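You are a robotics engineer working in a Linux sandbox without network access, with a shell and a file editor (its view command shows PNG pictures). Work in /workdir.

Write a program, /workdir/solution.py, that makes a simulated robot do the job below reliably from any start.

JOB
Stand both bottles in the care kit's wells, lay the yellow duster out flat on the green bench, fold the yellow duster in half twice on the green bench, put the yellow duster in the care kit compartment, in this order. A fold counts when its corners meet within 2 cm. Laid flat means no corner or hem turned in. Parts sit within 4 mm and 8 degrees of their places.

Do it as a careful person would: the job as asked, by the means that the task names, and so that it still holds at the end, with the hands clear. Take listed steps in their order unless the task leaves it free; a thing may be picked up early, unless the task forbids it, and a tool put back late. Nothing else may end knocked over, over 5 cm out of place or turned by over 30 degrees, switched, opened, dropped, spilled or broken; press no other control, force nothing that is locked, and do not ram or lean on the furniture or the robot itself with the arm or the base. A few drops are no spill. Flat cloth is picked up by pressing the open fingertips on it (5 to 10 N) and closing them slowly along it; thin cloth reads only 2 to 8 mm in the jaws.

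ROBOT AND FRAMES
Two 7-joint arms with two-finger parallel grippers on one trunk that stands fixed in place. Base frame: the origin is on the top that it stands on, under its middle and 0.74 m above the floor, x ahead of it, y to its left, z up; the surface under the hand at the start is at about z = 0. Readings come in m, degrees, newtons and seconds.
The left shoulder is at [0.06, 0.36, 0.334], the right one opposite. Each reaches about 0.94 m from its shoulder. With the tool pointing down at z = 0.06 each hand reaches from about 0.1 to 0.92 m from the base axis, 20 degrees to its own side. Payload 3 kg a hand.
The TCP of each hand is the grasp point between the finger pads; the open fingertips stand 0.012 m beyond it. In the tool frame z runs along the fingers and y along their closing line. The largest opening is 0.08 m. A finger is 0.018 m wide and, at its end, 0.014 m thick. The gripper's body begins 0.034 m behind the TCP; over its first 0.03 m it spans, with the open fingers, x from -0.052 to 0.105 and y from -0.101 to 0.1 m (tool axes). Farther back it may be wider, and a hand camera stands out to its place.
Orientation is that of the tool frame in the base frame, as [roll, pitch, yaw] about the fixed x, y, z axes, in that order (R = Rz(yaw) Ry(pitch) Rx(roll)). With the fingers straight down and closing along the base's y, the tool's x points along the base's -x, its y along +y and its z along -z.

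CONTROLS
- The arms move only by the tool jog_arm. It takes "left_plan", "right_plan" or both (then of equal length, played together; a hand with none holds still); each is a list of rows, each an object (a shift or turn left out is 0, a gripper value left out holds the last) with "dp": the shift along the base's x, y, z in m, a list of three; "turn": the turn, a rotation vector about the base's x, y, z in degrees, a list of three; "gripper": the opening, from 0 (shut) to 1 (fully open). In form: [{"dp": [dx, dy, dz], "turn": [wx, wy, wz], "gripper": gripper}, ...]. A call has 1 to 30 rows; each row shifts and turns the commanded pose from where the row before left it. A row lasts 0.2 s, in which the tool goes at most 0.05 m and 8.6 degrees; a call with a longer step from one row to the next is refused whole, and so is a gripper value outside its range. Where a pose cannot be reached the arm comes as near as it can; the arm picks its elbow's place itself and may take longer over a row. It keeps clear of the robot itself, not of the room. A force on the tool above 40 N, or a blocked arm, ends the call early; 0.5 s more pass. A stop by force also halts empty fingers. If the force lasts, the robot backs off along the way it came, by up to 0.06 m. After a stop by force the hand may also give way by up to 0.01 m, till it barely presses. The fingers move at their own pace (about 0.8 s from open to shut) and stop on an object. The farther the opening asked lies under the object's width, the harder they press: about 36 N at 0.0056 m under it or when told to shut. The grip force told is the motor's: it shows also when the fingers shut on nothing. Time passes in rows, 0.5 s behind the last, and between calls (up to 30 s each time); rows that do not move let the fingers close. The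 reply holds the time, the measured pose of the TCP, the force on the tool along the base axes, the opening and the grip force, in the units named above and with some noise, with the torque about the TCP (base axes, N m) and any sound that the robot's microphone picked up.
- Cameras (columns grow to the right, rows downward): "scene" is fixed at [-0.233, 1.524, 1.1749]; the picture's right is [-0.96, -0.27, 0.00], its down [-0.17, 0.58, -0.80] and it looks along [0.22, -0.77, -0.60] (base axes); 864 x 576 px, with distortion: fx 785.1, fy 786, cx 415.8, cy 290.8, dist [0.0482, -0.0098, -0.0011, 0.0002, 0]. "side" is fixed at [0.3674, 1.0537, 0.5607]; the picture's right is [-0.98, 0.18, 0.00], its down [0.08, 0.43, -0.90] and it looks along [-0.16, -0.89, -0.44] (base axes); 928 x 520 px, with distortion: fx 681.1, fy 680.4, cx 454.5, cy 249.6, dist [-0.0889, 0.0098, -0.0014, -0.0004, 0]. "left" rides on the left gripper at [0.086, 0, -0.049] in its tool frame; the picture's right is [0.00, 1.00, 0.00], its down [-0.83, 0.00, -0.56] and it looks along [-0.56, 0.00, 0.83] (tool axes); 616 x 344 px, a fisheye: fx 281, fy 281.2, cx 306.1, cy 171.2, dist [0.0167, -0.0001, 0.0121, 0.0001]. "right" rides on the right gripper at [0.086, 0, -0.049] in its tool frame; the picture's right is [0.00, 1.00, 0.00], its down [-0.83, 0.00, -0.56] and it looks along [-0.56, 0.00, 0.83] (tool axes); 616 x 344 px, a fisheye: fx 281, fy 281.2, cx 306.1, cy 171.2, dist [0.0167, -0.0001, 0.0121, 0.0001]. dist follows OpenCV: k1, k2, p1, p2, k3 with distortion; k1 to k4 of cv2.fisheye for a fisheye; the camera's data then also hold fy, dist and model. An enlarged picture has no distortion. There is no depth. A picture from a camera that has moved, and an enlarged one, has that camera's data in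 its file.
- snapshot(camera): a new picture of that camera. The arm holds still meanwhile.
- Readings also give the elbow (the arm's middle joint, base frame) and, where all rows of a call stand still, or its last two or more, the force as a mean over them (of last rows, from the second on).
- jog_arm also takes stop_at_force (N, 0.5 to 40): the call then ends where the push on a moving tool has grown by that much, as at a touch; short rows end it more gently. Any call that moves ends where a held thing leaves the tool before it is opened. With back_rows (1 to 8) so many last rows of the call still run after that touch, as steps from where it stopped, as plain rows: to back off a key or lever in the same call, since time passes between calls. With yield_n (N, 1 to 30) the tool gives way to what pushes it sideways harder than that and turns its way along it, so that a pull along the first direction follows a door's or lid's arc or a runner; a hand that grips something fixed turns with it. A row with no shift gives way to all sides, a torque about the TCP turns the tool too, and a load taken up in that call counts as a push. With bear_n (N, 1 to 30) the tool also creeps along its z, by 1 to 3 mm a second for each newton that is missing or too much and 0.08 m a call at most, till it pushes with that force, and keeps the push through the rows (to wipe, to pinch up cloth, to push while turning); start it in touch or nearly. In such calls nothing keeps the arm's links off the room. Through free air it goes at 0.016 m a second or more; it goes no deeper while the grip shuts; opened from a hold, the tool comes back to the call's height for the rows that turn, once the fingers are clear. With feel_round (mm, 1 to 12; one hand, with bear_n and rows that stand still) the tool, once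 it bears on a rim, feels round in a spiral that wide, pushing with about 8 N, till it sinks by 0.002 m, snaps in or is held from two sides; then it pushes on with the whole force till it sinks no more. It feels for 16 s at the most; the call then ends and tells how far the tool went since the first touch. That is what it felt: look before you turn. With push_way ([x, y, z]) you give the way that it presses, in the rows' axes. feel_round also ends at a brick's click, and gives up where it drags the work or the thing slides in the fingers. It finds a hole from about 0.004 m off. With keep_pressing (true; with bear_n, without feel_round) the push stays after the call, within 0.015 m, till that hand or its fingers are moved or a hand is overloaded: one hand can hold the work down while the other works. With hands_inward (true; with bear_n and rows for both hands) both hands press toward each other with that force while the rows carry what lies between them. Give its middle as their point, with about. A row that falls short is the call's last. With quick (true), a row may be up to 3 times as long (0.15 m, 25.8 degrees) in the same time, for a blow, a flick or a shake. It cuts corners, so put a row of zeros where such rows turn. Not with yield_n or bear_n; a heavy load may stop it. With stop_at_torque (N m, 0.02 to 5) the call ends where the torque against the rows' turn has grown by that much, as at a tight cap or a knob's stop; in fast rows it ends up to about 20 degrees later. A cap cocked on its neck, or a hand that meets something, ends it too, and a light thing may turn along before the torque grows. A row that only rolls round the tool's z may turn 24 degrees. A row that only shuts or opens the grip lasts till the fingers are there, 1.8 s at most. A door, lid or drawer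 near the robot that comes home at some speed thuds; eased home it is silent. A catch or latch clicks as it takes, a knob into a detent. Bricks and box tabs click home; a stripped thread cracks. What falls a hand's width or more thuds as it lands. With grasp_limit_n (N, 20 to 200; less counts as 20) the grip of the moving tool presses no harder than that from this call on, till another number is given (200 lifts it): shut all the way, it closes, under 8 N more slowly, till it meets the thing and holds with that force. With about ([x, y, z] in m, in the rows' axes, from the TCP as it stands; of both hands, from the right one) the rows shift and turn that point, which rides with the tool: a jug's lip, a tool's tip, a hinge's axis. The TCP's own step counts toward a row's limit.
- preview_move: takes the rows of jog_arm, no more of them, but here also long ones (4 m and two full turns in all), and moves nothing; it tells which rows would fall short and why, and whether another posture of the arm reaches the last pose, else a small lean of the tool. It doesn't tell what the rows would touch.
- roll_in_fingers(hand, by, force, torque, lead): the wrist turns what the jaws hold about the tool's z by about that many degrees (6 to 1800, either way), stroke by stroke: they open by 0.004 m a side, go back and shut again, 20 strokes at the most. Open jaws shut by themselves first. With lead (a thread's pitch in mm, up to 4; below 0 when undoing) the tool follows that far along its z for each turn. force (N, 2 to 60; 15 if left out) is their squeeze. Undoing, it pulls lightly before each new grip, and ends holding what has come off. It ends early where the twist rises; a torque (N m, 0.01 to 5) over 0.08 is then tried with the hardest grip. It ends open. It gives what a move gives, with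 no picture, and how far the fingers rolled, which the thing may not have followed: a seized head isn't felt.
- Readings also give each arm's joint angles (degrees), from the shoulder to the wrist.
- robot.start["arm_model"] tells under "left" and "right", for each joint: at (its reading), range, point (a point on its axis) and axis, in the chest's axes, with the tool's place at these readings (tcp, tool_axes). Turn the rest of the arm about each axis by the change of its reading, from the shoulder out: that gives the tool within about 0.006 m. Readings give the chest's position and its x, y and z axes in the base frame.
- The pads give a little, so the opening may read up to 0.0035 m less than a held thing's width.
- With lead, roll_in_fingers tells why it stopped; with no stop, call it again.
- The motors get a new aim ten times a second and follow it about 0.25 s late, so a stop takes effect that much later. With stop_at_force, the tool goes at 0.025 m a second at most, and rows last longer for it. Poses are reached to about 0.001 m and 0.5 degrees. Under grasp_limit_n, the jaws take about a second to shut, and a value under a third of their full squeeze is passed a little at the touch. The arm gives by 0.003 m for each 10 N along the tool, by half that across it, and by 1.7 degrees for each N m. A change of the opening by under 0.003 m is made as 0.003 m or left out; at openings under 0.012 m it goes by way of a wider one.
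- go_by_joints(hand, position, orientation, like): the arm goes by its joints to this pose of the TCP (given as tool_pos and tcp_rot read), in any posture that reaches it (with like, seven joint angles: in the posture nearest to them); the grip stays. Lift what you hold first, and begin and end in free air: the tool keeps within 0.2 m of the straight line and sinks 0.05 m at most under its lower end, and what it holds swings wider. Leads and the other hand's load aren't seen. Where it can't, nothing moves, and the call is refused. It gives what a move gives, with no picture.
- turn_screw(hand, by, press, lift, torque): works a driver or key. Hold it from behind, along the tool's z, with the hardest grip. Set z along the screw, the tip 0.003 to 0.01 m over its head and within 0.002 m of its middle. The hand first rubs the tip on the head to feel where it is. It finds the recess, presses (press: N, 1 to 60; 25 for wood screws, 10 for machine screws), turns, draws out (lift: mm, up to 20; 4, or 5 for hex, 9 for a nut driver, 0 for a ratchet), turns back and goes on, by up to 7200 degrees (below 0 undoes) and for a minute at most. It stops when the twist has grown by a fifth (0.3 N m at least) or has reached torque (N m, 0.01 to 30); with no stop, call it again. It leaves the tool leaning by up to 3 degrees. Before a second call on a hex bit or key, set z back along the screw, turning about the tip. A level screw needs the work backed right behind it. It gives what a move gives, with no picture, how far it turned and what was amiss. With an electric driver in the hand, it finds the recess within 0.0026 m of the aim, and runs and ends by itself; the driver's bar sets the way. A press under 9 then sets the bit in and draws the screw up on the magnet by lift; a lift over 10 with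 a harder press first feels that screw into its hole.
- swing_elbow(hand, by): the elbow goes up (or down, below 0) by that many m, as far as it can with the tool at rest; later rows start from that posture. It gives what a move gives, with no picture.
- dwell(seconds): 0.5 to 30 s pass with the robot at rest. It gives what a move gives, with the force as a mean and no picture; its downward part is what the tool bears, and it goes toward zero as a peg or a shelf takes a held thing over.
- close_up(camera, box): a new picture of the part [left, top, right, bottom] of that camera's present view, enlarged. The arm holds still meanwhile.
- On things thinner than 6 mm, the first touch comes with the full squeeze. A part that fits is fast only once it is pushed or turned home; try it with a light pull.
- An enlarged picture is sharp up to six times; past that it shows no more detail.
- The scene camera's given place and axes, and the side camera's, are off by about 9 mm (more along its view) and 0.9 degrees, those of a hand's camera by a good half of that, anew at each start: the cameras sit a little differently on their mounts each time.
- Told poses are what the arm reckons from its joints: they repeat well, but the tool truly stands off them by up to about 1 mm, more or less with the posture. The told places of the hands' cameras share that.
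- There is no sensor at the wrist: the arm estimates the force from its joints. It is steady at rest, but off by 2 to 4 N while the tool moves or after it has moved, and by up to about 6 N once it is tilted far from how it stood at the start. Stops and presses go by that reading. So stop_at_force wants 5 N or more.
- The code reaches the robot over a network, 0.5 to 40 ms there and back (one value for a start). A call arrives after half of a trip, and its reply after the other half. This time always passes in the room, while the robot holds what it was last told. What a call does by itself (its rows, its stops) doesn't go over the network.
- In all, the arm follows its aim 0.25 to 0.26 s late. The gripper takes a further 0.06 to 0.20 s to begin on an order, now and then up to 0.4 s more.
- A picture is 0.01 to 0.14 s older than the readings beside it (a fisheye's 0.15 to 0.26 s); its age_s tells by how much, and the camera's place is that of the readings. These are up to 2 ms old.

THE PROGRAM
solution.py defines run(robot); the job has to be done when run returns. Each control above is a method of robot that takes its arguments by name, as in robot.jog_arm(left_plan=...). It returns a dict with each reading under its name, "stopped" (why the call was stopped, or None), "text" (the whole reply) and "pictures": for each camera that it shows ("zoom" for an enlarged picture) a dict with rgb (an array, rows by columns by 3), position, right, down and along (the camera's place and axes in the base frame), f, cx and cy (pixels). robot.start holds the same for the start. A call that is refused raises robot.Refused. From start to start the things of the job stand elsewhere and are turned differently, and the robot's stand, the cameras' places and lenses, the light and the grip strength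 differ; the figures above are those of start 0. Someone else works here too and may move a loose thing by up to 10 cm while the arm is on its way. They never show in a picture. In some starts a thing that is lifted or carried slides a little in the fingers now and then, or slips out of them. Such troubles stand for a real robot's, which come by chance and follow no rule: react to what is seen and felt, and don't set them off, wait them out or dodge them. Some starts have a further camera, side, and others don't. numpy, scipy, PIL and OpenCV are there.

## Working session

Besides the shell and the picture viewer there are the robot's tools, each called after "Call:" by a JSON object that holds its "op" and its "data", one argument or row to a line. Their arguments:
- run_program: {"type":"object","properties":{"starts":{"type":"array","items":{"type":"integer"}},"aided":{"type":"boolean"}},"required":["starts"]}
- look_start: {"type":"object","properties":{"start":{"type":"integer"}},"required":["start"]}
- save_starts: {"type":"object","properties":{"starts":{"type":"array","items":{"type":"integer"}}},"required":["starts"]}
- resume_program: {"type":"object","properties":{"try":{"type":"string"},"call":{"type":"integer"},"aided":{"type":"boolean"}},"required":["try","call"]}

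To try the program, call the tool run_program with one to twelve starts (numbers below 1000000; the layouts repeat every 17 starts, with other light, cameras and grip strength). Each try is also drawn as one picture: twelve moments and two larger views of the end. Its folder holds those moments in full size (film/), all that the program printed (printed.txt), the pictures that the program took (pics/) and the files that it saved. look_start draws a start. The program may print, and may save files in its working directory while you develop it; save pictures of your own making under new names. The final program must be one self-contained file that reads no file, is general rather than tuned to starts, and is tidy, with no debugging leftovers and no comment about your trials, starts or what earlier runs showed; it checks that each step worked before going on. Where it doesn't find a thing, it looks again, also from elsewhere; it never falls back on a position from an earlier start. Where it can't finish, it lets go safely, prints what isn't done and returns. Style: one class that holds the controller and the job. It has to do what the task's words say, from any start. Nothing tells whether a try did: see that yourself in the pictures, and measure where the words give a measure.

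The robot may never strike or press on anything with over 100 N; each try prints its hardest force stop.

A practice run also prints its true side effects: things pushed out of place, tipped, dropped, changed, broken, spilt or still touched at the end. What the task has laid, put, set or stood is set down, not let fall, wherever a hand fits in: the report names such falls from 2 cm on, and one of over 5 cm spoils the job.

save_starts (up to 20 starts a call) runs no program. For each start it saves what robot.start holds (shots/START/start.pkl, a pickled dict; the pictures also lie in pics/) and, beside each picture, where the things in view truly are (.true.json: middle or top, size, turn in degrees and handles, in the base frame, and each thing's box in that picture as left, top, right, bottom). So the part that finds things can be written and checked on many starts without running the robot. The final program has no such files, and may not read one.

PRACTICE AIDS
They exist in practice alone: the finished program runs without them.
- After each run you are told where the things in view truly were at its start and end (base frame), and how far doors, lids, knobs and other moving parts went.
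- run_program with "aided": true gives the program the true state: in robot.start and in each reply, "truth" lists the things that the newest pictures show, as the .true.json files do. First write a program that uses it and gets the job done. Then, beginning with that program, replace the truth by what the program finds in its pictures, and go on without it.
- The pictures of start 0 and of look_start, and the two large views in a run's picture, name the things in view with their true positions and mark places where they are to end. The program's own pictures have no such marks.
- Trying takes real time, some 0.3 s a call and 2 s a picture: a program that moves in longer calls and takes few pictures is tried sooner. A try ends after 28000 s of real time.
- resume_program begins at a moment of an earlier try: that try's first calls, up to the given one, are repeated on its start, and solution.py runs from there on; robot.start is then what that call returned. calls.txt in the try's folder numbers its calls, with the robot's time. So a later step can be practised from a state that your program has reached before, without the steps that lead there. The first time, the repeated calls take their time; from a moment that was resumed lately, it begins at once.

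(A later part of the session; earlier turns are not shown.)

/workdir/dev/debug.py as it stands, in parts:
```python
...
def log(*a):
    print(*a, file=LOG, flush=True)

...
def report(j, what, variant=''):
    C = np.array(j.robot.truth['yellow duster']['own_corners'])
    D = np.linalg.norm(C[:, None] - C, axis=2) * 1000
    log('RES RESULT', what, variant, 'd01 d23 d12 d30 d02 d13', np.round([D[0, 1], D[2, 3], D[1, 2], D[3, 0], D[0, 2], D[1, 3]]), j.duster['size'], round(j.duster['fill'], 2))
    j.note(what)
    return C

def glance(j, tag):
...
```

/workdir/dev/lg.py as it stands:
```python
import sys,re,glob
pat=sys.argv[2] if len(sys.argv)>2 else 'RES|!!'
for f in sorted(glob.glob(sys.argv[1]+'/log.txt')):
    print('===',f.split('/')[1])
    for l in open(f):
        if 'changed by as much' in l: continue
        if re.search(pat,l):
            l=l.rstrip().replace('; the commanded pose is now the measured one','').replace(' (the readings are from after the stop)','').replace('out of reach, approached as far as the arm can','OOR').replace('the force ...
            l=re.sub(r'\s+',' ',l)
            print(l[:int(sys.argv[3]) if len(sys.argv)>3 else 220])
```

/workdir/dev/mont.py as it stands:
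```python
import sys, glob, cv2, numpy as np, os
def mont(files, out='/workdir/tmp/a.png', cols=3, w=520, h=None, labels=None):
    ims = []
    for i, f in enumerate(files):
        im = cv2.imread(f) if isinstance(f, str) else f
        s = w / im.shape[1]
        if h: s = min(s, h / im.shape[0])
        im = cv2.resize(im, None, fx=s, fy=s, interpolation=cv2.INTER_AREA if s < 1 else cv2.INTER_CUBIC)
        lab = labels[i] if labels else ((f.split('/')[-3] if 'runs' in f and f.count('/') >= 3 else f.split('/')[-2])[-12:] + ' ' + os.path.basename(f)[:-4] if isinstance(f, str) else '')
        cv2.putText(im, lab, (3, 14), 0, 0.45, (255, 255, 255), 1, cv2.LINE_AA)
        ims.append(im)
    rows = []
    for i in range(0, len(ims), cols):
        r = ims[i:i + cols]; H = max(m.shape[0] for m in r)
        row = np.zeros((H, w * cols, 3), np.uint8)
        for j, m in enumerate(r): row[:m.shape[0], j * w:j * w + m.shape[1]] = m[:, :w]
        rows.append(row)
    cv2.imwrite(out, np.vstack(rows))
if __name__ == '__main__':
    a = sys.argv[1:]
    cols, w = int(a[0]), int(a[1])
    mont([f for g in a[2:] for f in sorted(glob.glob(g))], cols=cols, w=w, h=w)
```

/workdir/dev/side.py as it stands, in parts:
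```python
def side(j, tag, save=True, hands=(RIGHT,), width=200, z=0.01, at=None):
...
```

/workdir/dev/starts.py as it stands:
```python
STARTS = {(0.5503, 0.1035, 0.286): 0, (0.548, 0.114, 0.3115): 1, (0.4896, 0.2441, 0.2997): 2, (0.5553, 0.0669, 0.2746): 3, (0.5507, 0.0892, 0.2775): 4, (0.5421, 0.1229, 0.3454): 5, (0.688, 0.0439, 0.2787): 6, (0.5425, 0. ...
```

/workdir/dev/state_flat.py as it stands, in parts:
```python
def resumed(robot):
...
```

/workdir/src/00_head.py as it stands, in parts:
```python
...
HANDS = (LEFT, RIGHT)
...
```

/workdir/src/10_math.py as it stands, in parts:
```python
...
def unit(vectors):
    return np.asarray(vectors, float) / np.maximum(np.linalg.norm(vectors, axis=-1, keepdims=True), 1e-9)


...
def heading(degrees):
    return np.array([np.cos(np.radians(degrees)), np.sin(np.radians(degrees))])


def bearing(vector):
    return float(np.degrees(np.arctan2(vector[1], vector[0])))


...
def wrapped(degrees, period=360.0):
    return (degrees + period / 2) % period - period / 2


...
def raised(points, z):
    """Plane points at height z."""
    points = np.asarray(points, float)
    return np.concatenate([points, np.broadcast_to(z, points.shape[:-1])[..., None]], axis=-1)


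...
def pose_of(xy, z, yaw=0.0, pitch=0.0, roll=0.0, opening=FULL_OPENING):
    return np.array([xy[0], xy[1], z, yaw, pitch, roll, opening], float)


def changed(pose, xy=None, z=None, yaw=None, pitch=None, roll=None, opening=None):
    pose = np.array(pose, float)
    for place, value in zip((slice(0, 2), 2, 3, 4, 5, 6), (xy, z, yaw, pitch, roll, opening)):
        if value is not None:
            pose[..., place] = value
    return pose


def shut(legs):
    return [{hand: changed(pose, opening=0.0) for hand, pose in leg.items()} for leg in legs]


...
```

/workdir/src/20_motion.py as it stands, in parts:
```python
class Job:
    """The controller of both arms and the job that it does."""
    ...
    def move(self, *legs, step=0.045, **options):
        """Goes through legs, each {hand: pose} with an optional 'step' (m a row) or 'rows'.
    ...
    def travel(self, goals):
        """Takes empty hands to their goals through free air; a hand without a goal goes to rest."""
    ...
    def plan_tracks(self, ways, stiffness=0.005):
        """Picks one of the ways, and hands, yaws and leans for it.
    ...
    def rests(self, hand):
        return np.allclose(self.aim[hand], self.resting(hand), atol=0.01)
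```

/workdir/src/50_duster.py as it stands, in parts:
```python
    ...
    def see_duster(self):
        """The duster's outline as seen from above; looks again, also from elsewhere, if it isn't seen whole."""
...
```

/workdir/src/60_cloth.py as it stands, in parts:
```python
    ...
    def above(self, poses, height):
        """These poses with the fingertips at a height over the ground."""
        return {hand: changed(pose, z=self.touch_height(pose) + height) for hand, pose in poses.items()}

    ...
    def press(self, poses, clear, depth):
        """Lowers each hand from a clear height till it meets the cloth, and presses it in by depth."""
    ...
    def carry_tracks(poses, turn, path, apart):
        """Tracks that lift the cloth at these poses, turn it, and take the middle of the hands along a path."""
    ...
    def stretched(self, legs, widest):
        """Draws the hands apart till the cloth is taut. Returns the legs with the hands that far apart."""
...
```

```bash
cd /workdir && cat dev/debug.py dev/build.sh dev/e_land.py dev/side.py dev/state_flat.py; cat src_v3/70_fold.py
```

```text
# ======================= development only =======================
import time, pickle
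np.set_printoptions(precision=3, suppress=True, linewidth=220)
LOG = open('log.txt', 'w')
def log(*a):
    print(*a, file=LOG, flush=True)

class TimeUp(Exception): pass
class Spy:
    def __init__(self, robot):
        self.last = 0; self.r = robot; self.start = robot.start; self.Refused = robot.Refused
        self.t0 = time.time(); self.n = 0; self.truth = {}; self.note(robot.start)
        self.id = STARTS.get(tuple(robot.start['left_tool_pos']), -1)
    def note(self, s):
        for t in s.get('truth') or []:
            was = self.truth.get(t['name'])
            if was and 'duster' not in t['name'] and 'centre' in t and np.linalg.norm(np.subtract(t['centre'], was['centre'])) > 0.003:
                log('RES MOVED', t['name'], was['centre'], t['centre'], t.get('tilt'))
            self.truth[t['name']] = t
            if t['name'] == 'yellow duster' and t['own_corners'] != getattr(self, 'last', 0) and s.get('pictures'):
                self.last = t['own_corners']
                C = np.array(t['own_corners'])
                log('   truth', t['own_corners'], 'open', t['lies_open'], 'top', t['top_z'], 'sides', np.linalg.norm(C - np.roll(C, -1, 0), axis=1))
    def __getattr__(self, name):
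        f = getattr(self.r, name)
        def call(**kw):
            s = f(**kw); self.n += 1
            head = f"  #{self.n} {name} rt={time.time()-self.t0:.0f} t={s.get('clock')}"
            if name == 'jog_arm':
                extra = [l for l in s['text'].split('\n') if not l.startswith(('clock', 'left_', 'right_', 'chest', 'left joints', 'right joints', 'stop'))]
                for h in HANDS:
                    if h + '_plan' in kw:
                        head += f" | {h[0]}{len(kw[h+'_plan'])} {s[h+'_tool_pos']} F={s[h+'_wrist_force']} o={s[h+'_opening']} g={s[h+'_finger_force']}"
                if s['stopped'] or extra: head += f"\n  !! {s['stopped']} {extra} q={s['left_joint angles']} {s['right_joint angles']}"
            log(head); self.note(s)
            return s
        return call

LIMIT = 1700
def note(self, what, poses=None, cost=0):
    duster = self.duster
    if time.time() - self.robot.t0 > LIMIT and what in ('hang', 'tips', 'hem', 'corners', 'frame'): raise TimeUp
    self.count = getattr(self, 'count', 0) + 1
    v = duster['view']; mid = duster['middle']; cell = 0.001; o = mid - 0.24
    im = np.clip(top_view(v, v['rgb'], o, (480, 480), cell, 0.002), 0, 255).astype(np.uint8)[..., ::-1].copy()
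    px = lambda p: tuple(int(round(t)) for t in ((np.asarray(p)[:2] - o) / cell)[::-1])
    T = self.robot.truth.get('yellow duster')
    if T:
        for c in T['own_corners']: cv2.circle(im, px(c), 5, (0, 0, 255), 1, cv2.LINE_AA)
    for h, p in (poses or {}).items():
        u = heading(p[3] + 90) * p[6] / 2
        cv2.line(im, px(p[:2] - u), px(p[:2] + u), (255, 0, 0) if h == LEFT else (255, 0, 255), 2, cv2.LINE_AA)
    cv2.putText(im, f"{self.robot.id}.{self.count} {what} a={duster['area']:.2f} T={T['lies_open'] if T else '-'}", (3, 470), 0, 0.8, (255, 255, 255), 2, cv2.LINE_AA)
    cv2.imwrite(f'n{self.count:02d}.jpg', im)
    log('RES note', self.count, what, round(cost, 1), round(duster['area'], 3), T['lies_open'] if T else '', 'call', self.robot.n, 'rt', round(time.time() - self.robot.t0))
    keep = {k: v[k] for k in v if k not in ('red', 'blue', 'light', 'bench', 'yellow', 'smooth')}
    pickle.dump(dict(view=keep, truth=T, kit=self.kit, bottles=self.bottles, walls=self.walls, room=None if self.room is None else self.room.astype(np.float16), err=self.camera_error, bench=self.bench_colour, aim=self.aim, call=self.robot.n), open(f'n{self.count:02d}.pkl', 'wb'))
Job.note = note

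def peek(j, tag, forward, save=True):
    if not getattr(j, 'peeking', False): return
    j.move({h: j.aim[h] for h in HANDS}, {'rows': 1})
    j.peeks = getattr(j, 'peeks', 0) + 1
    out = []
    for h in HANDS:
        p = j.measured(h)
        if p[2] > 0.299 and j.rests(h): continue
        v = j.picture(h, p[:3] - [0, 0, 0.012], 280)
        if save: cv2.imwrite(f'p{j.peeks:03d}{h[0]}_{tag}.jpg', cv2.resize(v['rgb'][..., ::-1], (480, round(480 * v['rgb'].shape[0] / v['rgb'].shape[1])), interpolation=cv2.INTER_AREA))
        C = np.array(j.robot.truth['yellow duster']['own_corners'])
        text = h[0] + f" o={j.state[h+'_opening']}"
        for k in range(4):
            d = C[k] - p[:3]
            if np.linalg.norm(d) < 0.1: text += f" c{k}({1000*d[:2]@forward:.0f},{1000*d[:2]@across(forward):.0f},{1000*d[2]+12:.0f})"
        out.append(text)
    log('RES peek', j.peeks, tag, ' | '.join(out))
Job.peek = peek

def report(j, what, variant=''):
    C = np.array(j.robot.truth['yellow duster']['own_corners'])
    D = np.linalg.norm(C[:, None] - C, axis=2) * 1000
    log('RES RESULT', what, variant, 'd01 d23 d12 d30 d02 d13', np.round([D[0, 1], D[2, 3], D[1, 2], D[3, 0], D[0, 2], D[1, 3]]), j.duster['size'], round(j.duster['fill'], 2))
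    j.note(what)
    return C

def glance(j, tag):
    if not getattr(j, 'peeking', False): return
    j.peeks = getattr(j, 'peeks', 0) + 1
    hands = [h for h in HANDS if not j.rests(h)]
    mid = np.mean([j.aim[h][:3] for h in hands], axis=0); mid[2] = mid[2] / 2 + 0.01
    for cam in ('scene',):
        if not hasattr(j, 'fixed'):
            j.fixed = j.robot.snapshot(camera=cam)['pictures'][cam]
        c = j.fixed
        p = pixels_of(dict(c, place=np.array(c['position']), axes=np.array([c['right'], c['down'], c['along']]).T), mid)
        r = 0.2 * c['f'] / np.linalg.norm(mid - c['position'])
        p = np.clip(p, r + 1, np.array(c['rgb'].shape[1::-1]) - r - 1)
        v = j.robot.close_up(camera=cam, box=[int(p[0] - r), int(p[1] - 0.75 * r), int(p[0] + r), int(p[1] + 0.75 * r)])['pictures']['zoom']
        cv2.imwrite(f'g{j.peeks:03d}_{tag}.jpg', cv2.resize(v['rgb'][..., ::-1], (480, 360), interpolation=cv2.INTER_AREA))
    log('RES glance', j.peeks, tag, j.robot.truth['yellow duster']['own_corners'], [j.state[h + '_opening'] for h in hands], [j.aim[h][:3] for h in hands])
Job.glance = glance
#!/bin/bash
# build.sh [experiment.py ...]
cd /workdir
if [ -z "$1" ]; then cat src/*.py > solution.py; else cat $(ls src/*.py | grep -v 99_) dev/starts.py dev/debug.py "$@" > solution.py; fi
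python3 -c "import ast;ast.parse(open('solution.py').read())" && wc -l solution.py
Job.glance = lambda j, tag: side(j, tag, hands=[h for h in HANDS if not j.rests(h)][-1:], save=tag in ('pinched', 'laid'), width=200)

def glide(end, forward, length, travel):
    return [raised(end - forward * back, z) for back, z in (
        (travel, length + 0.06), (travel, length + 0.025), (travel - 0.1, length - 0.005),
        (0.45 * travel, 0.6 * length), (0.08, 0.07), (0.035, 0.028), (0, 0.024))]

def trial(j, kind, forward):
    d = j.see_duster(); report(j, kind)
    q = d['quad']; order = np.argsort(-(q @ forward))[:2]
    poses = []
    for k in order:
        tip = min(d['outline'], key=lambda p: np.linalg.norm(p - q[k])); other = q[order[order != k][0]]
        along = unit(other - q[k]); inward = across(along) * np.sign(across(along) @ -forward)
        if kind == 'beak':
            diag = unit(along + inward); poses.append(pose_of(tip + 0.021 * diag, 0.014, bearing(diag), opening=0.064))
        elif kind == 'side':
            poses.append(pose_of(q[k] + 0.016 * along + 0.012 * inward, 0.014, bearing(inward), opening=0.04))
        elif kind == 'wide':
            poses.append(pose_of(q[k] + 0.03 * along + 0.012 * inward, 0.014, bearing(inward), opening=0.044))
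    line = poses[0][:2] - poses[1][:2]; apart = np.linalg.norm(line)
    turn = wrapped(-bearing(line), 180)
    end = np.array([0.39, 0.08]) + forward * 0.19
    cost, _, legs = j.plan_tracks([(0, j.carry_tracks(poses, turn, glide(end, forward, 0.29, 0.4), apart), [0, 0])])
    log('RES cost', cost)
    j.travel(j.above(legs[0], 0.04))
    pressed = j.press(legs[0], 0.012, 0.001 if kind == 'beak' else 0.002)
    j.move(*({h: changed(p, opening=p[6] * s) for h, p in pressed.items()} for s in (0.75, 0.5, 0.33, 0)), {'rows': 2})
    j.glance('pinched')
    j.move(*shut(legs[1:5]))
    legs = j.stretched(shut(legs[5:]), 0.32)
    j.move(*legs, step=0.035)
    j.glance('laid')
    pressed = j.press({h: j.aim[h] for h in HANDS}, 0.008, 0.001)
    j.move(*({h: changed(p, opening=o) for h, p in pressed.items()} for o in (0.016, 0.032, 0.048)), {'rows': 1}, {h: changed(p, z=0.1, opening=0.048) for h, p in pressed.items()})
    j.duster_place = end - forward * 0.14

def run(robot):
    j = resumed(robot)
    for kind, f in (('beak', -1), ('beak', 1), ('side', -1), ('side', 1), ('wide', -1)):
        trial(j, kind, np.array([0.0, f]))
    j.see_duster(); report(j, 'end')

def side(j, tag, save=True, hands=(RIGHT,), width=200, z=0.01, at=None):
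    j.peeks = getattr(j, 'peeks', 0) + 1
    j.move({h: j.aim[h] for h in hands}, {'rows': 1})
    for hand in hands:
        p = j.measured(hand); q = p[:3].copy(); q[2] = max(q[2] - 0.04, z)
        v = j.picture(hand, q if at is None else at, width)
        if save: cv2.imwrite(f'g{j.peeks:03d}{hand[0]}_{tag}.jpg', v['rgb'][..., ::-1])
    C = np.array(j.robot.truth['yellow duster']['own_corners'])
    D = np.linalg.norm(C[:, None] - C, axis=2).max()
    log('RES side', tag, np.round((C - [p[0], p[1], 0]) * 1000).astype(int).tolist(), round(D * 1000), p[:3], [j.state[h + '_opening'] for h in HANDS], round(time.time() - j.robot.t0))
    return C

def watch(j, tag, target, yaw=-60):
    """the left hand looks at the right one's work"""
    j.peeks = getattr(j, 'peeks', 0) + 1
    v = j.picture(LEFT, target, 150)
    cv2.imwrite(f'g{j.peeks:03d}w_{tag}.jpg', v['rgb'][..., ::-1])

def resumed(robot):
    import zlib, base64
    S = pickle.loads(zlib.decompress(base64.b64decode("eJzt3Xts1PYdAHBffOHCqwHGJlZVON2qEVWCwR4VZW1/KRf1Nk5JV9aqEe0a8nDwsctduEdDUsBmI4QMdzxiCmWbhLRHB5uCtqGCtIo7dRpjtKPiUQGClkunlkG1EVZWAoTc/Dgnvjv7bN/ZR5Z+v3+g+Pz9fT8/+/ezfXckNuPcceEQJsZarpLFf+CLcOwXAtHWto559U3BEDmvNeqP+BpCoYYOjp1SHyKbgoFwJBRtinC9HFsqZnKsK9AspfRyXqyLczsauW5uKVfpdXjxLo4qZUubIx1tpNCkpGUh17NJWouzjke42traJUk+xH+8WIRr7HHP6u678MqW4Cnkrqh+c88L/bHHJp3pvXG6Oc7xq1lXYzAS8ZNhTujy9A7S7w+2VwR9/grpdY5yUi6hG9REuRMl/ML0Hve0Pbt//H5Nyd/Q1fDN95ZsT8SEch4U6ez39M18aSPHfq6d8kXIirag3xem9MtNun7iavXxt9DuK49dfmb7PzLLRdnS9ga/P8xRJeyEcFODvyHE7wHqnvR9QM3I3gPusgnrd7g3+y8hbiOfRT1IzXWX/fm/lc9vefPDmPgS31lnS4hU6V3N0f1dIhJdoNzRa9R29OKj+zEICAgICAgICAgICAgICAgICAgICAgICAgICAiIz3g4ksmElfWSqWAUr7mSyUELSruSGZFQrCxPJocsMIhMY8B6A4FhjUHYZCgna56Gy4yB8jOIgfTlLENZlDZuOJU1h9PX0bmMpHGDSKsZz20kR9c5TBiIUXYtrRWeRSj6gJsw6ERasy3ZddUnb7kZI72ZToxOLGTCUDQj9I3RSUGbMUabIX1jZNCFITdqOBRzhTZgMKlc3JwhN8P06gsRT+W6TBj4aDOHESORn5EY/dG4UW7OkCdv1tVbLeRkQlgY1qqaHi6ThjzTTRpyMwOH4OjuQSYMxRXTvGFwPBQGYcSQu06bMIjRZsiIIR+xaRulb8jNaBOGI22jdELRNWMGI+biRgxHVjNDh7l8VnDpG4RKM0OHuXygGzBozWa6MajoZE5DrZmhw0OeS8isMaSy/zRjWLEjchkO7Wb6oeikCUOaWAYJcYbg5g1FM/0YGB07M0YCMzzk0ughfSOzz4pmBoIZ6aMZQxgQwwQ/1Yl8jEGjR2B65DLyKgiGbYbhYwGMohgEGIYNBMaYMmgwDBsWEXfbsOoSlcug7Tcs24wcBm2/Yd1maBsIDMMGAcaYMqx6AweGNUYxzldgGDcMf/kCRlEMg9/jgjGODI137XeKYCTQ+DDihJUGfdcMJo9rsGkjj/OYaSOPT6LaBrqLBg1GVhBgFGjELTXUTxrjxUhYepzfPWMwj/cSpr+/svT6UYzvyMaLYd2HAzD+X4zxMneJIhh0EQzLiM+AQYMBBhhggDESlhFg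gAEGGGCAAQYYYIABBhhggAEGGGCAAQYYYIAxNo3x8ru1d/H3d8EAAwwwwAADDDDAAAMMMMAAAwwwwAADDDDAAAMMMMAAAwwwwACjeIZ0VyNbjWHpf+FtNQakO9/YajDSX8rbaQi1XTYbwrMKcJuNwVQZOw3xqT20vUZCKIPsNeJFMBihDGGvIZYpt9WQSrtsNYaKZuAFGFuJmzr3OBks0Bg6ijkYTPsPry/FZMORtyEnIa31roKNkYffzXYksS9PeydrM4XSg3Kd/IzM3MzNGRT24oiRlW7EyHoAauZ9YRICm9pYOj8jnpmr8iQdokCD0TPiwjnEYiMzmRGMhLQK5WfoJmPCEI0Yec0rveRhpUHYZ+A2G8LZ0CEb5TkMeuwbmGy4csyrQg35iZ65DG1C9xgcLJaBUgZukZFxPcww8pq7WUbGDfbSDEd+8yrLyMiVjEFLjTkZ69MMrEDDdeOjZDI7UZy7hPyIxvzGIy7naNzoMN2gCzM07r0mFi2XS+dnjLwt0bq/W5qB8jJGHoapZTCFGyONtN6LxpUGUZiBDWNPrLqoYcinkEINjY0RDEI2yi0wVP4yIWG1oZIpGYy02mWPMWC5QWclDCkN3Ir37dmGUBXZbCRFI26vwSgMhxWGSkJCMBL2GgMKA7PnGBSuhEYM2qihdmIcVnxYw9YUbqie4JXGtMIN1QsuwxtZH03zNwi1lLi1BlI3iLFvpD/cWtVgDBmqTaVIb0yoZHwqTAV9Q61pKgbSEp3ZCcLLeEaaWqi/Bxy+fXLpc3Gd3pyVCsSzamZGycW+G+//ZvLjVY87pRcc2ZsghXgQztrw0QLMuRhDB35brVtbO+b8ZO0Ao7aiupCqEBAQEBAQEBAQEOMuuAjXyOJkKMSt5SpZp59siXCUk3J5sS6OmtjNLeUqvQ7vBH5heo97/rWdNyb7fHWxy7df+xO5eS6alDi2iOrsjH34s2llXf8MxahE/wPvTNmAPqn76eq9x56LidVLQ74VVK6qO4+0X/Avuy9273defvb1c02xv59ftGuf/1GEn/2qp7bmaVS1uOrtP4Y70ZrP33lq1+yNYtUoW9pIBpooodtUdXZtnF+4hy1p+QbXs0l6Dadm1NbWLhE+doj/eDG+TI97SlXoocPYi88evrmst0qoTHnVqy3jc7derzi8/Fedh52v7qiSeoE3+Fq1+uCStm/hEfrXFx9efx79bnbXx08d6kPd/8Z+cXz+WZQ+Eouq5J9emtnn6e88gLR6I9eVshNIyJ7Zdyb2dTFOZdR9QLVulHU2NbSGFaMu/FTWFgz7Ir5gQGW05D26UG+Pzlrv/MuWBe39qHqz/9Ltvb9HNRumPrmfexflng1C/bV867nu+z7+4KElManPA2ho77WTNY1V0lxyNgfbtTonNJ6XvP/Op9EraPtb9Ldja2vQI7Untj0/3J+iG/zBwIocreVseYelqkm0o4XzVK3aKq5gS5pW80vh+1/lYze/1MEvkS1i8LtIWFrVK44G32NfWG1znZJZcTJY7zr+xW1I2ux7Y8zBqh9+8NdN8nKq563BZtLPsa4WX5giO0iO35YVZH2Y86BjL3wTrfnXNhYPrWjkauocNVSJF+/movKONjKswrbf6b5+/sz6U2jf8qeXztnzXuzWupVvRHpPmxq0ZSOD1vC1Z+Y/uPd7xgbtYCN97tGOK6mRXo6EQXDfMjpocnZqzJhUNZGmXhmLQ/b2ynU3z3/pBPVLxXBF2RJfM+edypZGQtEIJR2XgYZWvt3UDtLvD7ZXNEfDETLEsROayEAkRHLf5yo96FzdtMaak//xoP2HXzx64OE6D/ouv3xt7xDJupqCoQAZCguJYu7xnS8/efFbzXwHyhZ85fLqd0dz01bHDgklr+3zIKo38sbKdbek1f2rT9/55PUnPLGD3iOvXf35HzJa9x+L/2hGYJdKcZLfpmBbfSe/5Yz0EjuZnxD1md3TrmBr70l2ot9HhuuDbWSA72Lqu6podN7/AJbjrvU=")))
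    spy = Spy(robot); spy.id = S['id']
    spy.start = dict(robot.start, pictures={h: dict(c, rgb=np.zeros(c['rgb'], np.uint8)) for h, c in S['cams'].items()})
    spy.start['arm_model'] = {'left': {'at': [22.17, 18.28, 5.32, 100.55, -1.9, 61.29, 28.18], 'range': [[-164.0, 164.0], [-99.0, 99.0], [-164.0, 164.0], [6.0, 174.0], [-164.0, 164.0], [-33.0, 179.0], [-209.0, 119.0]], 'point': [[0.06, 0.36, 0.0], [0.06, 0.36, 0.0], [0.1518, 0.3226, 0.3001], [0.2211, 0.2861, 0.2743], [0.5543, 0.111, 0.162], [0.5543, 0.111, 0.162], [0.6318, 0.0696, 0.0549]], 'axis': [[0.0, 0.0, -1.0], [0.3773, 0.9261, 0.0], [-0.2904, 0.1183, -0.9495], [0.4572, 0.8889, -0.0291], [-0.7732, 0.4135, 0.4809], [0.4716, 0.8818, 0.0], [0.0005, -0.0002, 1.0]], 'slides': [False, False, False, False, False, False, False], 'tcp': [0.6318, 0.0696, -0.0451], 'tool_axes': [[-1.0, -0.0008, 0.0005], [-0.0008, 1.0, 0.0002], [-0.0005, 0.0002, -1.0]]}, 'right': {'at': [-20.44, -32.16, 3.33, 159.14, 2.16, 53.04, -19.03], 'range': [[-164.0, 164.0], [-99.0, 99.0], [-164.0, 164.0], [6.0, 174.0], [-164.0, 164.0], [-33.0, 179.0], [-209.0, 119.0]], 'point': [[0.06, -0.36, 0.0], [0.06, -0.36, 0.0], [-0.0976, -0.3012, 0.2675], [-0.0306, -0.3211, 0.3114], [0.3074, -0.4338, 0.1461], [0.3074, -0.4338, 0.1461], [0.3905, -0.4624, 0.039]], 'axis': [[0.0, 0.0, 1.0], [0.3493, 0.937, 0.0], [-0.4988, 0.1859, 0.8465], [0.3026, 0.9526, -0.0309], [0.7553, -0.2595, -0.6019], [0.3243, 0.946, -0.0009], [-0.001, -0.0005, -1.0]], 'slides': [False, False, False, False, False, False, False], 'tcp': [0.3904, -0.4625, -0.061], 'tool_axes': [[-1.0, -0.0019, 0.001], [-0.0019, 1.0, -0.0005], [-0.001, -0.0005, -1.0]]}}
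    j = Job(spy)
    j.kit, j.bottles, j.walls, j.camera_error, j.bench_colour, j.aim = S['kit'], S['bottles'], S['walls'], S['err'], S['bench'], S['aim']
    j.free = np.unpackbits(S['free'])[:450 * 800].reshape(450, 800)
    j.free = cv2.morphologyEx(j.free, cv2.MORPH_CLOSE, disc(14))
    j.room = cv2.distanceTransform(j.free.astype(np.uint8), cv2.DIST_L2, 5) * MAP_CELL
    j.duster_place = np.mean(S['truth']['own_corners'], axis=0)[:2]
    return j

    # ------------------------------------------------------------------ folding the duster

    def lay_down(self, legs, forward):
        """Trails doubled cloth down along the legs, and tips the pinched crease forward out of the jaws."""
        self.glance('hanging')
        if self.move(*legs[:2], step=0.02):
            self.glance('touching')
        if self.move(*legs[2:], {'rows': 1}, step=0.02):
            self.glance('laid')
            poses = {hand: self.aim[hand] for hand in legs[-1]}
            self.move(*({hand: changed(pose, xy=pose[:2] + forward * ahead, opening=opening) for hand, pose in poses.items()}
                        for ahead, opening in ((0.008, 0.02), (0.018, 0.04), (0.028, 0.056))), {'rows': 2},
                      {**{hand: changed(pose, xy=pose[:2] + forward * 0.04, z=pose[2] + 0.003, opening=0.056) for hand, pose in poses.items()}, 'step': 0.01})
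            self.glance('opened')
        self.drop_cloth()

    @staticmethod
    def gliding_path(end, forward, length, ground):
        """A path on which cloth that hangs this long touches the ground on the move and is drawn out."""
        travel = 1.25 * length + 0.05
        return [raised(end - forward * back, 0.012 + z) for back, z in (
            (travel, length + 0.05), (travel, length + 0.02 + ground), (travel - 0.04, length - 0.01 + ground),
            (0.42 * travel, length / 2 + ground), (0.025, ground + 0.012), (0, ground + 0.004))]

    def fold(self, duster, layers):
        """Lifts the duster along its middle, so that its halves hang side by side, and lays them down as one."""
        frame, ways, courses = duster['frame'], [], []
        width, bias = self.V['w'][layers - 1], self.V['bias'][layers - 1]
        for turns in range(4):
            corners = np.roll(frame, turns, axis=0)
            ends = (corners[0] + corners[1]) / 2, (corners[2] + corners[3]) / 2
            ahead, length = unit(corners[1] - corners[0]), np.linalg.norm(corners[1] - corners[0])
            crease = ends[1] - ends[0]
            if length < np.linalg.norm(crease) - 0.05:
                continue
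            inset = unit(crease) * self.V['inset'][layers - 1]
            points = [ends[0] + inset, ends[1] - inset] if self.V['hands'][layers - 1] == 2 else [np.mean(ends, axis=0)]
            poses = [pose_of(point - bias * ahead, 0.014, bearing(ahead) - 90, opening=width) for point in points]
            for angle in range(0, 360, 90):
                forward, turn = heading(angle), wrapped(angle - bearing(ahead))
                if abs(turn) < 120:
                    size = np.abs(forward) * (length / 2 + 0.06) + np.abs(across(forward)) * np.linalg.norm(crease)
                    middle = self.place_for(size, (0.4, 0.04))
                    hanging = (length - width) / 2
                    path = self.gliding_path(middle + forward * (length / 4 - width / 2), forward, hanging, 2 * layers * LAYER)
                    apart = np.linalg.norm(points[0] - points[-1]) if len(points) > 1 else None
                    ways.append((abs(turn) / 60, self.carry_tracks(poses, turn, path, apart), [0] * len(poses)))
                    courses.append((middle, forward))
        cost, index, legs = self.plan_tracks(ways)
        self.note('fold', legs[0], cost)
        self.hover(legs[1])
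        if self.pinch(legs[0], 0.016) and self.glance('pinched') is None and self.move(*shut(legs[1:3]), step=self.V['lift']) and self.glance('lifted') is None and self.move(*shut(legs[3:5]), step=0.025):
            self.glance('up')
            self.duster_place, forward = courses[index]
            if len(legs[0]) > 1:
                self.lay_down(self.stretched(shut(legs[5:]), np.linalg.norm(self.aim[LEFT][:2] - self.aim[RIGHT][:2]) + 0.02), forward)
            else:
                self.lay_down(shut(legs[5:]), forward)
        self.drop_cloth()
        return forward

    # ------------------------------------------------------------------ putting the duster away

    def put_away(self, duster, toward):
        """Lifts the folded duster by its last crease, which faces this way, and trails it into the compartment."""
        frame, middle, ways, courses = duster['frame'], self.on_kit(COMPARTMENT_MIDDLE), [], []
        width, inset = self.V['w'][2], self.V['inset'][2]
        edge = max((frame + np.roll(frame, 1, axis=0)) / 2, key=lambda point: point @ toward)
        inward, half = unit(duster['middle'] - edge), np.linalg.norm(duster['middle'] - edge)
        pose = pose_of(edge + (inset + width / 2) * inward, 0.014, bearing(inward) - 90, opening=width)
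        for angle in self.kit[2] + np.array([0, 90, 180, 270]):
            forward, turn = heading(angle), wrapped(angle - bearing(-inward))
            end, hang = middle + forward * (half - inset - width + 0.005), 2 * half - inset - width + 0.008
            path = [raised(end - forward * back, z) for back, z in (
                (hang, hang + 0.17), (hang + 0.01, hang + 0.03), (hang / 2, hang / 2 + 0.035))]
            path += self.landing(end, forward, 0, 4, 0.015)
            ways.append((abs(turn) / 200, self.carry_tracks([pose], turn, path, None), [0]))
            courses.append(forward)
        cost, index, legs = self.plan_tracks(ways)
        forward = courses[index]
        self.note('away', legs[0], cost)
        self.hover(legs[1])
        if self.pinch(legs[0], 0.025) and self.move(*shut(legs[1:3]), step=0.02):
            self.glance('lifted')
            self.move(*shut(legs[3:6]), step=0.03)
            self.duster_place = middle
            self.glance('over')
            if self.move(*shut(legs[6:-3]), step=0.02):
                self.set_down(legs[-3:], forward)
        self.drop_cloth()
```

```bash
cd /workdir && sed -n 150,172p src/60_cloth.py && cat dev/e_flat.py dev/e_fold.py | head -80 && cat dev/mkstate.py | head -40
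```

```text
                ways.append((abs(turn) / 90, self.carry_tracks(poses, turn, path, apart), plays))
                courses.append((middle, forward))
        cost, index, legs = self.plan_tracks(ways)
        log('  option', what, round(cost, 2))
        if cost > 14:
            return False
        self.note(what, legs[0], cost)
        self.travel(legs[1])
        if self.pinch(legs[0], 0.012) and self.move(*shut(legs[1:5])):
            self.duster_place, forward = courses[index]
            legs = self.stretched(shut(legs[5:]), widest + 0.03)
            if self.move(*legs[:-2], step=0.035) and inward is not None:
                self.set_down(legs[-3:], forward)
        self.drop_cloth()
        return True

    def stretched(self, legs, widest):
        """Draws the hands apart till the cloth is taut. Returns the legs with the hands that far apart."""
        line = self.aim[LEFT][:2] - self.aim[RIGHT][:2]
        wider = unit(line) * np.clip((widest - np.linalg.norm(line)) / 2, 0.003, 0.05)
        self.move({hand: changed(self.aim[hand], xy=self.aim[hand][:2] + SIDE[hand] * wider) for hand in HANDS},
                  step=0.003, stop_at_force=6)
        apart = np.linalg.norm(self.aim[LEFT][:2] - self.aim[RIGHT][:2]) - 0.004

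VARIANTS = [dict(mode=m, w=w, b=b, c=c, rz=rz, ro=ro, sweep=sw, press=0.0015, known=False) for m, w, b, c, rz, ro, sw in [
    ('along', 0.036, 0.005, 0.009, 0.005, 0.03, 0.0), ('along', 0.036, 0.005, 0.009, 0.0005, 0.04, 0.0), ('along', 0.036, 0.005, 0.009, 0.003, 0.03, 0.04),
    ('across', 0.03, 0.003, 0.009, 0.005, 0.03, 0.0), ('across', 0.03, 0.003, 0.009, 0.003, 0.03, 0.04), ('diag', 0.034, 0.005, 0.0, 0.003, 0.03, 0.04)]]
def run(robot):
    j = Job(Spy(robot)); j.trailing = None
    j.V = VARIANTS[[0, 1, 2, 3, 4, 5, 6, 7, 9, 11, 14, 15].index(j.robot.id) % 6]; log('RES variant', j.V)
    j.survey()
    for name in BOTTLES:
        j.stow_bottle(name)
    near = np.array([0.36, 0.28])
    for k in range(7):
        d = j.see_duster(near)
        j.map_bench([d['view']])
        if k == 6 or time.time() - j.robot.t0 > 700: break
        near = j.open_up(d)
    j.note(d, 'end')
import random
def finish(j, d, rng):
    j.V = V = dict(delta=(rng.choice([0, 0.005, 0.01]), rng.choice([0, 0.005])), w=(0.044, rng.choice([0.044, 0.056]), rng.choice([0.05, 0.06])), side=rng.choice([0.018, 0.028]), mode=rng.choice(['corner', 'edge']))
    log('RES V', V)
    j.peeking = True
    j.fold(d, (90, 270), 1, [0.01] * 4); d = j.see_duster(); C = report(j, 'F1', V['delta'][0])[:, :2]
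    D = np.sort(np.linalg.norm(C[:, None] - C, axis=2), axis=1)[:, 1]
    if not (0.11 < d['size'][0] < 0.2 and d['size'][1] > 0.25) or D.max() > 0.03: return False
    asides = []
    for k, p in enumerate(d['frame']):
        near = C[np.linalg.norm(C - p, axis=1) < 0.06]
        short = min((d['frame'][(k + 1) % 4] - p, d['frame'][k - 1] - p), key=np.linalg.norm)
        asides.append(V['side'] if not len(near) else 0.011 + ((near - p) @ unit(short)).max())
    j.fold(d, (0, 180), 2, asides); d = j.see_duster(); C = report(j, 'F2', (V['delta'][1], V['w'][1], V['side']))
    if not d['size'][1] < 0.21 or np.ptp(C[:, :2], axis=0).max() > 0.04: return False
    j.put_away(d, int(np.argmin(np.linalg.norm(d['frame'] - C[:, :2].mean(axis=0), axis=1))), V['mode'])
    d = j.see_duster(); report(j, 'PUT', (V['mode'], V['w'][2]))
    return True

def run(robot):
    j = Job(Spy(robot))
    rng = random.Random(j.robot.id + 200)
    j.survey()
    for name in BOTTLES:
        try: j.stow_bottle(name)
        except Trouble as t: log('RES trouble', t)
    while time.time() - j.robot.t0 < LIMIT:
        try:
            j.peeking = False
            d = j.lay_flat()
            j.note('FLAT')
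            if finish(j, d, rng): break
        except TimeUp:
            break
        except Trouble as t:
            log('RES trouble', t)
            j.drop_cloth()
            j.raise_elbows()
# mkstate.py runs/013_start13/n09.pkl -> dev/state.py
import sys,pickle,zlib,base64,numpy as np
f=sys.argv[1]; d=pickle.load(open(f,'rb')); sid=int(f.split('start')[1].split('/')[0])
st=pickle.load(open(f'/workdir/shots/{sid}/start.pkl','rb'))
cams={h:{k:(v if k!='rgb' else v.shape) for k,v in st['pictures'][h].items()} for h in ('left','right')}
S=dict(kit=d['kit'],bottles=d['bottles'],walls=d['walls'],free=np.packbits(d['room']>0),err=d['err'],bench=d['bench'],aim=d['aim'],cams=cams,id=sid,truth=d['truth'])
b=base64.b64encode(zlib.compress(pickle.dumps(S))).decode()
open('/workdir/dev/state.py','w').write(f'''
def resumed(robot):
    import zlib, base64
    S = pickle.loads(zlib.decompress(base64.b64decode("{b}")))
    spy = Spy(robot); spy.id = S['id']
    spy.start = dict(robot.start, pictures={{h: dict(c, rgb=np.zeros(c['rgb'], np.uint8)) for h, c in S['cams'].items()}})
    spy.start['arm_model'] = {st['arm_model']!r}
    j = Job(spy)
    j.kit, j.bottles, j.walls, j.camera_error, j.bench_colour, j.aim = S['kit'], S['bottles'], S['walls'], S['err'], S['bench'], S['aim']
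    j.free = np.unpackbits(S['free'])[:450 * 800].reshape(450, 800)
    j.free = cv2.morphologyEx(j.free, cv2.MORPH_CLOSE, disc(14))
    j.room = cv2.distanceTransform(j.free.astype(np.uint8), cv2.DIST_L2, 5) * MAP_CELL
    j.duster_place = np.mean(S['truth']['own_corners'], axis=0)[:2]
    return j
''')
print('call',d['call'],len(b))
```

```bash
cd /workdir && cat > dev/e_land.py <<'EOF'
Job.glance = lambda j, tag: side(j, tag, hands=[h for h in HANDS if not j.rests(h)][-1:], save=tag in ('laid',), width=200)

def glide(end, forward, length, travel):
    return [raised(end - forward * back, z) for back, z in (
        (travel, length + 0.06), (travel, length + 0.025), (travel - 0.08, length - 0.01),
        (0.45 * travel, 0.58 * length), (0.075, 0.07), (0.03, 0.028), (0, 0.024))]

def trial(j, kind):
    d = j.see_duster(); report(j, kind)
    q = d['quad']; ways, courses = [], []
    for a in range(4):
        order = [a, (a + 1) % 4]
        inward = unit(d['middle'] - q[order].mean(axis=0))
        poses = []
        for k, o in (order, order[::-1]):
            tip = min(d['outline'], key=lambda p: np.linalg.norm(p - q[k])); other = q[o]
            along = unit(other - q[k])
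            if kind == 'beak':
                diag = unit(along + inward); poses.append(pose_of(tip + 0.021 * diag, 0.014, bearing(diag), opening=0.064))
            elif kind == 'side':
                poses.append(pose_of(q[k] + 0.016 * along + 0.012 * inward, 0.014, bearing(inward), opening=0.04))
            elif kind == 'wide':
                poses.append(pose_of(q[k] + 0.03 * along + 0.012 * inward, 0.014, bearing(inward), opening=0.044))
        line = poses[0][:2] - poses[1][:2]; apart = np.linalg.norm(line)
        for angle in (0, 180):
            forward = heading(angle); turn = wrapped(angle - bearing(-inward))
            if abs(turn) < 120:
                end = np.array([0.4, 0.1]) + forward * 0.13
                ways.append((abs(turn) / 90, j.carry_tracks(poses, turn, glide(end, forward, 0.29, 0.36), apart), [0, 0]))
                courses.append((end, forward))
    cost, index, legs = j.plan_tracks(ways)
    end, forward = courses[index]
    log('RES cost', cost, forward, [[l[h][3:6].round().tolist() for l in legs[::2]] for h in HANDS])
    j.travel(j.above(legs[0], 0.04))
    pressed = j.press(legs[0], 0.012, 0.001 if kind == 'beak' else 0.002)
    j.move(*({h: changed(p, opening=p[6] * s) for h, p in pressed.items()} for s in (0.75, 0.5, 0.33, 0)), {'rows': 2})
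    j.glance('pinched')
    j.move(*shut(legs[1:5]))
    legs = j.stretched(shut(legs[5:]), 0.32)
    j.move(*legs, step=0.035)
    j.glance('laid')
    pressed = j.press({h: j.aim[h] for h in HANDS}, 0.008, 0.001)
    j.move(*({h: changed(p, opening=o) for h, p in pressed.items()} for o in (0.016, 0.032, 0.048)), {'rows': 1}, {h: changed(p, z=0.1, opening=0.048) for h, p in pressed.items()})
    j.duster_place = end - forward * 0.14

def run(robot):
    j = resumed(robot)
    for kind in ('beak', 'beak', 'side', 'side', 'wide'):
        trial(j, kind)
    j.see_duster(); report(j, 'end')
EOF
dev/build.sh dev/state_flat.py dev/side.py dev/e_land.py
```

```text
1672 solution.py
```

Call:
{"op": "resume_program", "data": {
  "try": "013_start13",
  "call": 176,
  "aided": true
}}

```text
start 13: the program ran to its end; ended at 572 s after 125 calls; force stops 0; side effects: none; picture: runs/061_start13/film.png
truly, at the start (base frame, m): wooden care kit middle [0.302, -0.543, 0.015], turned -167.0 degrees; white polish bottle middle [0.425, -0.246, 0.057], turned 151.0 degrees; yellow oil bottle middle [0.258, -0.317, 0.049], turned -66.0 degrees; yellow duster middle [0.426, 0.201, 0.023], its own corners [[0.376, 0.192, 0.001], [0.466, 0.11, 0.001], [0.397, 0.157, 0.022], [0.382, 0.324, 0.001]], 18% lying open; green bench top [0.338, -0.09, 0.0], turned 90.0 degrees; care kit compartment top [0.333, -0.536, 0.005], turned -167.0 degrees; hand brush middle [0.67, -0.11, 0.039], turned -86.0 degrees; small enamel tin middle [0.675, 0.3, 0.036], turned -120.0 degrees; wood stain tin middle [0.66, 0.41, 0.059], turned -80.0 degrees
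truly, at the end (base frame, m): wooden care kit middle [0.304, -0.544, 0.015], turned -167.0 degrees; white polish bottle middle [0.217, -0.612, 0.062], turned 151.0 degrees; yellow oil bottle middle [0.196, -0.52, 0.054], turned -76.0 degrees; yellow duster middle [0.387, 0.079, 0.002], its own corners [[0.262, -0.087, 0.004], [0.539, -0.066, 0.001], [0.529, 0.237, 0.014], [0.221, 0.224, 0.001]], 92% lying open; green bench top [0.338, -0.09, 0.0], turned 90.0 degrees; care kit compartment top [0.335, -0.537, 0.005], turned -167.0 degrees; hand brush middle [0.67, -0.11, 0.039], turned -86.0 degrees
```

```bash
cd /workdir && python3 dev/lg.py 'runs/061_start*' 'RES|!!' 220 | grep -v MOVED; rm -f tmp/a.png; python3 dev/mont.py 4 380 'runs/061_start13/[gn]*.jpg'
```

```text
=== 061_start13
RES RESULT beak d01 d23 d12 d30 d02 d13 [317. 307. 313. 310. 445. 436.] [0.319 0.322] 0.96
RES note 1 beak 0 1.1 1.0 call 3 rt 4
RES cost 8.316858486912738 [-1. 0.] [[[-135.0, -10.0, 0.0], [-105.0, -10.0, -18.0], [-45.0, -10.0, -18.0], [-45.0, 0.0, 0.0], [-45.0, 10.0, 0.0], [-45.0, 32.0, 0.0]], [[-45.0, 10.0, 0.0], [-15.0, 0.0, 0.0], [45.0, -10.0,
RES side pinched [[298, 14, 1], [3, -2, 2], [-23, -287, 3], [291, -289, 1]] 440 [0.256 0.202 0.013] [0.003, 0.0018] 57
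RES stretch 0.285 0.286 [-0.5, -3.8, -0.6] [0.7, 1.9, 1.5]
RES side laid [[-18, 302, 24], [2, 2, 11], [290, -3, 4], [246, 279, 1]] 434 [ 0.271 -0.043 0.024] [0.003, 0.0021] 110
RES RESULT beak d01 d23 d12 d30 d02 d13 [294. 287. 289. 277. 437. 373.] [0.309 0.319] 0.9
RES note 2 beak 0 0.984 0.89 call 28 rt 146
RES cost 6.8314226596473455 [-1. 0.] [[[47.0, 20.0, 0.0], [16.0, 0.0, 0.0], [-48.0, -20.0, -18.0], [-48.0, 0.0, 0.0], [-48.0, 10.0, 0.0], [-48.0, 20.0, 0.0]], [[137.0, 0.0, 0.0], [106.0, 0.0, 18.0], [42.0, -10.0, 0.0], [
RES side pinched [[-305, 291, 5], [-266, 0, 4], [4, -4, 17], [-26, 262, 1]] 427 [ 0.545 -0.032 0.013] [0.0025, 0.0025] 196
RES stretch 0.261 0.269 [-1.1, -6.2, 0.2] [-0.8, 3.9, 1.1]
RES side laid [[284, 296, 1], [25, 273, 14], [-1, -2, 29], [266, 23, 1]] 413 [ 0.257 -0.034 0.024] [0.0028, 0.0025] 245
RES RESULT side d01 d23 d12 d30 d02 d13 [252. 280. 269. 275. 415. 342.] [0.308 0.311] 0.79
RES note 3 side 0 0.843 0.77 call 52 rt 277
RES cost 4.352076676040328 [1. 0.] [[[-1.0, 10.0, 0.0], [-1.0, 10.0, 0.0], [0.0, 45.0, 0.0], [0.0, 32.0, 0.0], [0.0, 20.0, 0.0], [0.0, 10.0, 0.0]], [[-1.0, 0.0, 0.0], [-1.0, -10.0, 0.0], [0.0, 10.0, 0.0], [0.0, 0.0, 0.0]
RES side pinched [[13, 249, 1], [-236, 257, 1], [-279, -22, 14], [-7, 5, 1]] 399 [ 0.529 -0.008 0.015] [0.0041, 0.0021] 324
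RES stretch 0.236 0.235 [-0.2, -4.4, -0.6] [-0.4, 5.7, 0.1]
RES side laid [[-6, 253, 6], [-252, 242, 1], [-287, -8, 9], [-12, 1, 1]] 384 [ 0.527 -0.018 0.024] [0.0025, 0.0021] 368
RES RESULT side d01 d23 d12 d30 d02 d13 [275. 283. 255. 257. 403. 353.] [0.285 0.313] 0.89
RES note 4 side 0 0.884 0.8 call 76 rt 404
RES cost 5.433023474740301 [1. 0.] [[[-96.0, 0.0, 0.0], [-65.0, 0.0, 0.0], [0.0, 45.0, -18.0], [0.0, 20.0, -18.0], [0.0, 10.0, 0.0], [0.0, 10.0, 0.0]], [[84.0, 10.0, 0.0], [115.0, 0.0, 0.0], [180.0, 0.0, 0.0], [180.0, 0.
RES side pinched [[297, 245, 1], [20, 247, 1], [-1, -9, 11], [264, -28, 1]] 392 [ 0.258 -0.019 0.015] [0.0028, 0.0044] 468
RES stretch 0.27 0.258 [2.0, -7.7, 0.9] [-0.7, 8.7, 0.2]
RES side laid [[-292, 293, 1], [-301, -18, 1], [9, -1, 19], [-8, 260, 8]] 421 [ 0.537 -0.029 0.023] [0.0028, 0.0023] 508
RES RESULT wide d01 d23 d12 d30 d02 d13 [311. 263. 314. 287. 426. 403.] [0.315 0.315] 0.89
RES note 5 wide 0 0.981 0.89 call 100 rt 543
RES cost 7.241052679991515 [1. 0.] [[[-92.0, 0.0, 0.0], [-62.0, 0.0, 0.0], [0.0, 45.0, 0.0], [0.0, 32.0, 0.0], [0.0, 10.0, 0.0], [0.0, 10.0, 0.0]], [[88.0, 10.0, 0.0], [118.0, 0.0, 0.0], [180.0, 0.0, 0.0], [180.0, 0.0, 0
 !! row 3 (right hand): the held thing left the tool [] q=[40.5, 38.8, 0.8, 114.7, -0.9, 26.6, -50.1] [58.8, 20.9, -2.0, 150.0, -14.5, 17.5, -16.7]
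RES side pinched [[-24, 293, 1], [-15, -12, 1], [236, -3, 5], [274, 266, 1]] 400 [ 0.269 -0.034 0.015] [0.0062, 0.0023] 600
RES stretch 0.24 0.257 [-0.2, -1.0, 0.7] [-0.2, 2.7, 0.0]
RES side laid [[-277, -58, 4], [9, -14, 1], [-13, 258, 21], [-316, 252, 1]] 421 [ 0.537 -0.029 0.024] [0.0016, 0.0023] 647
RES RESULT end d01 d23 d12 d30 d02 d13 [278. 309. 303. 314. 420. 430.] [0.314 0.317] 0.91
RES note 6 end 0 1.013 0.92 call 125 rt 698
```

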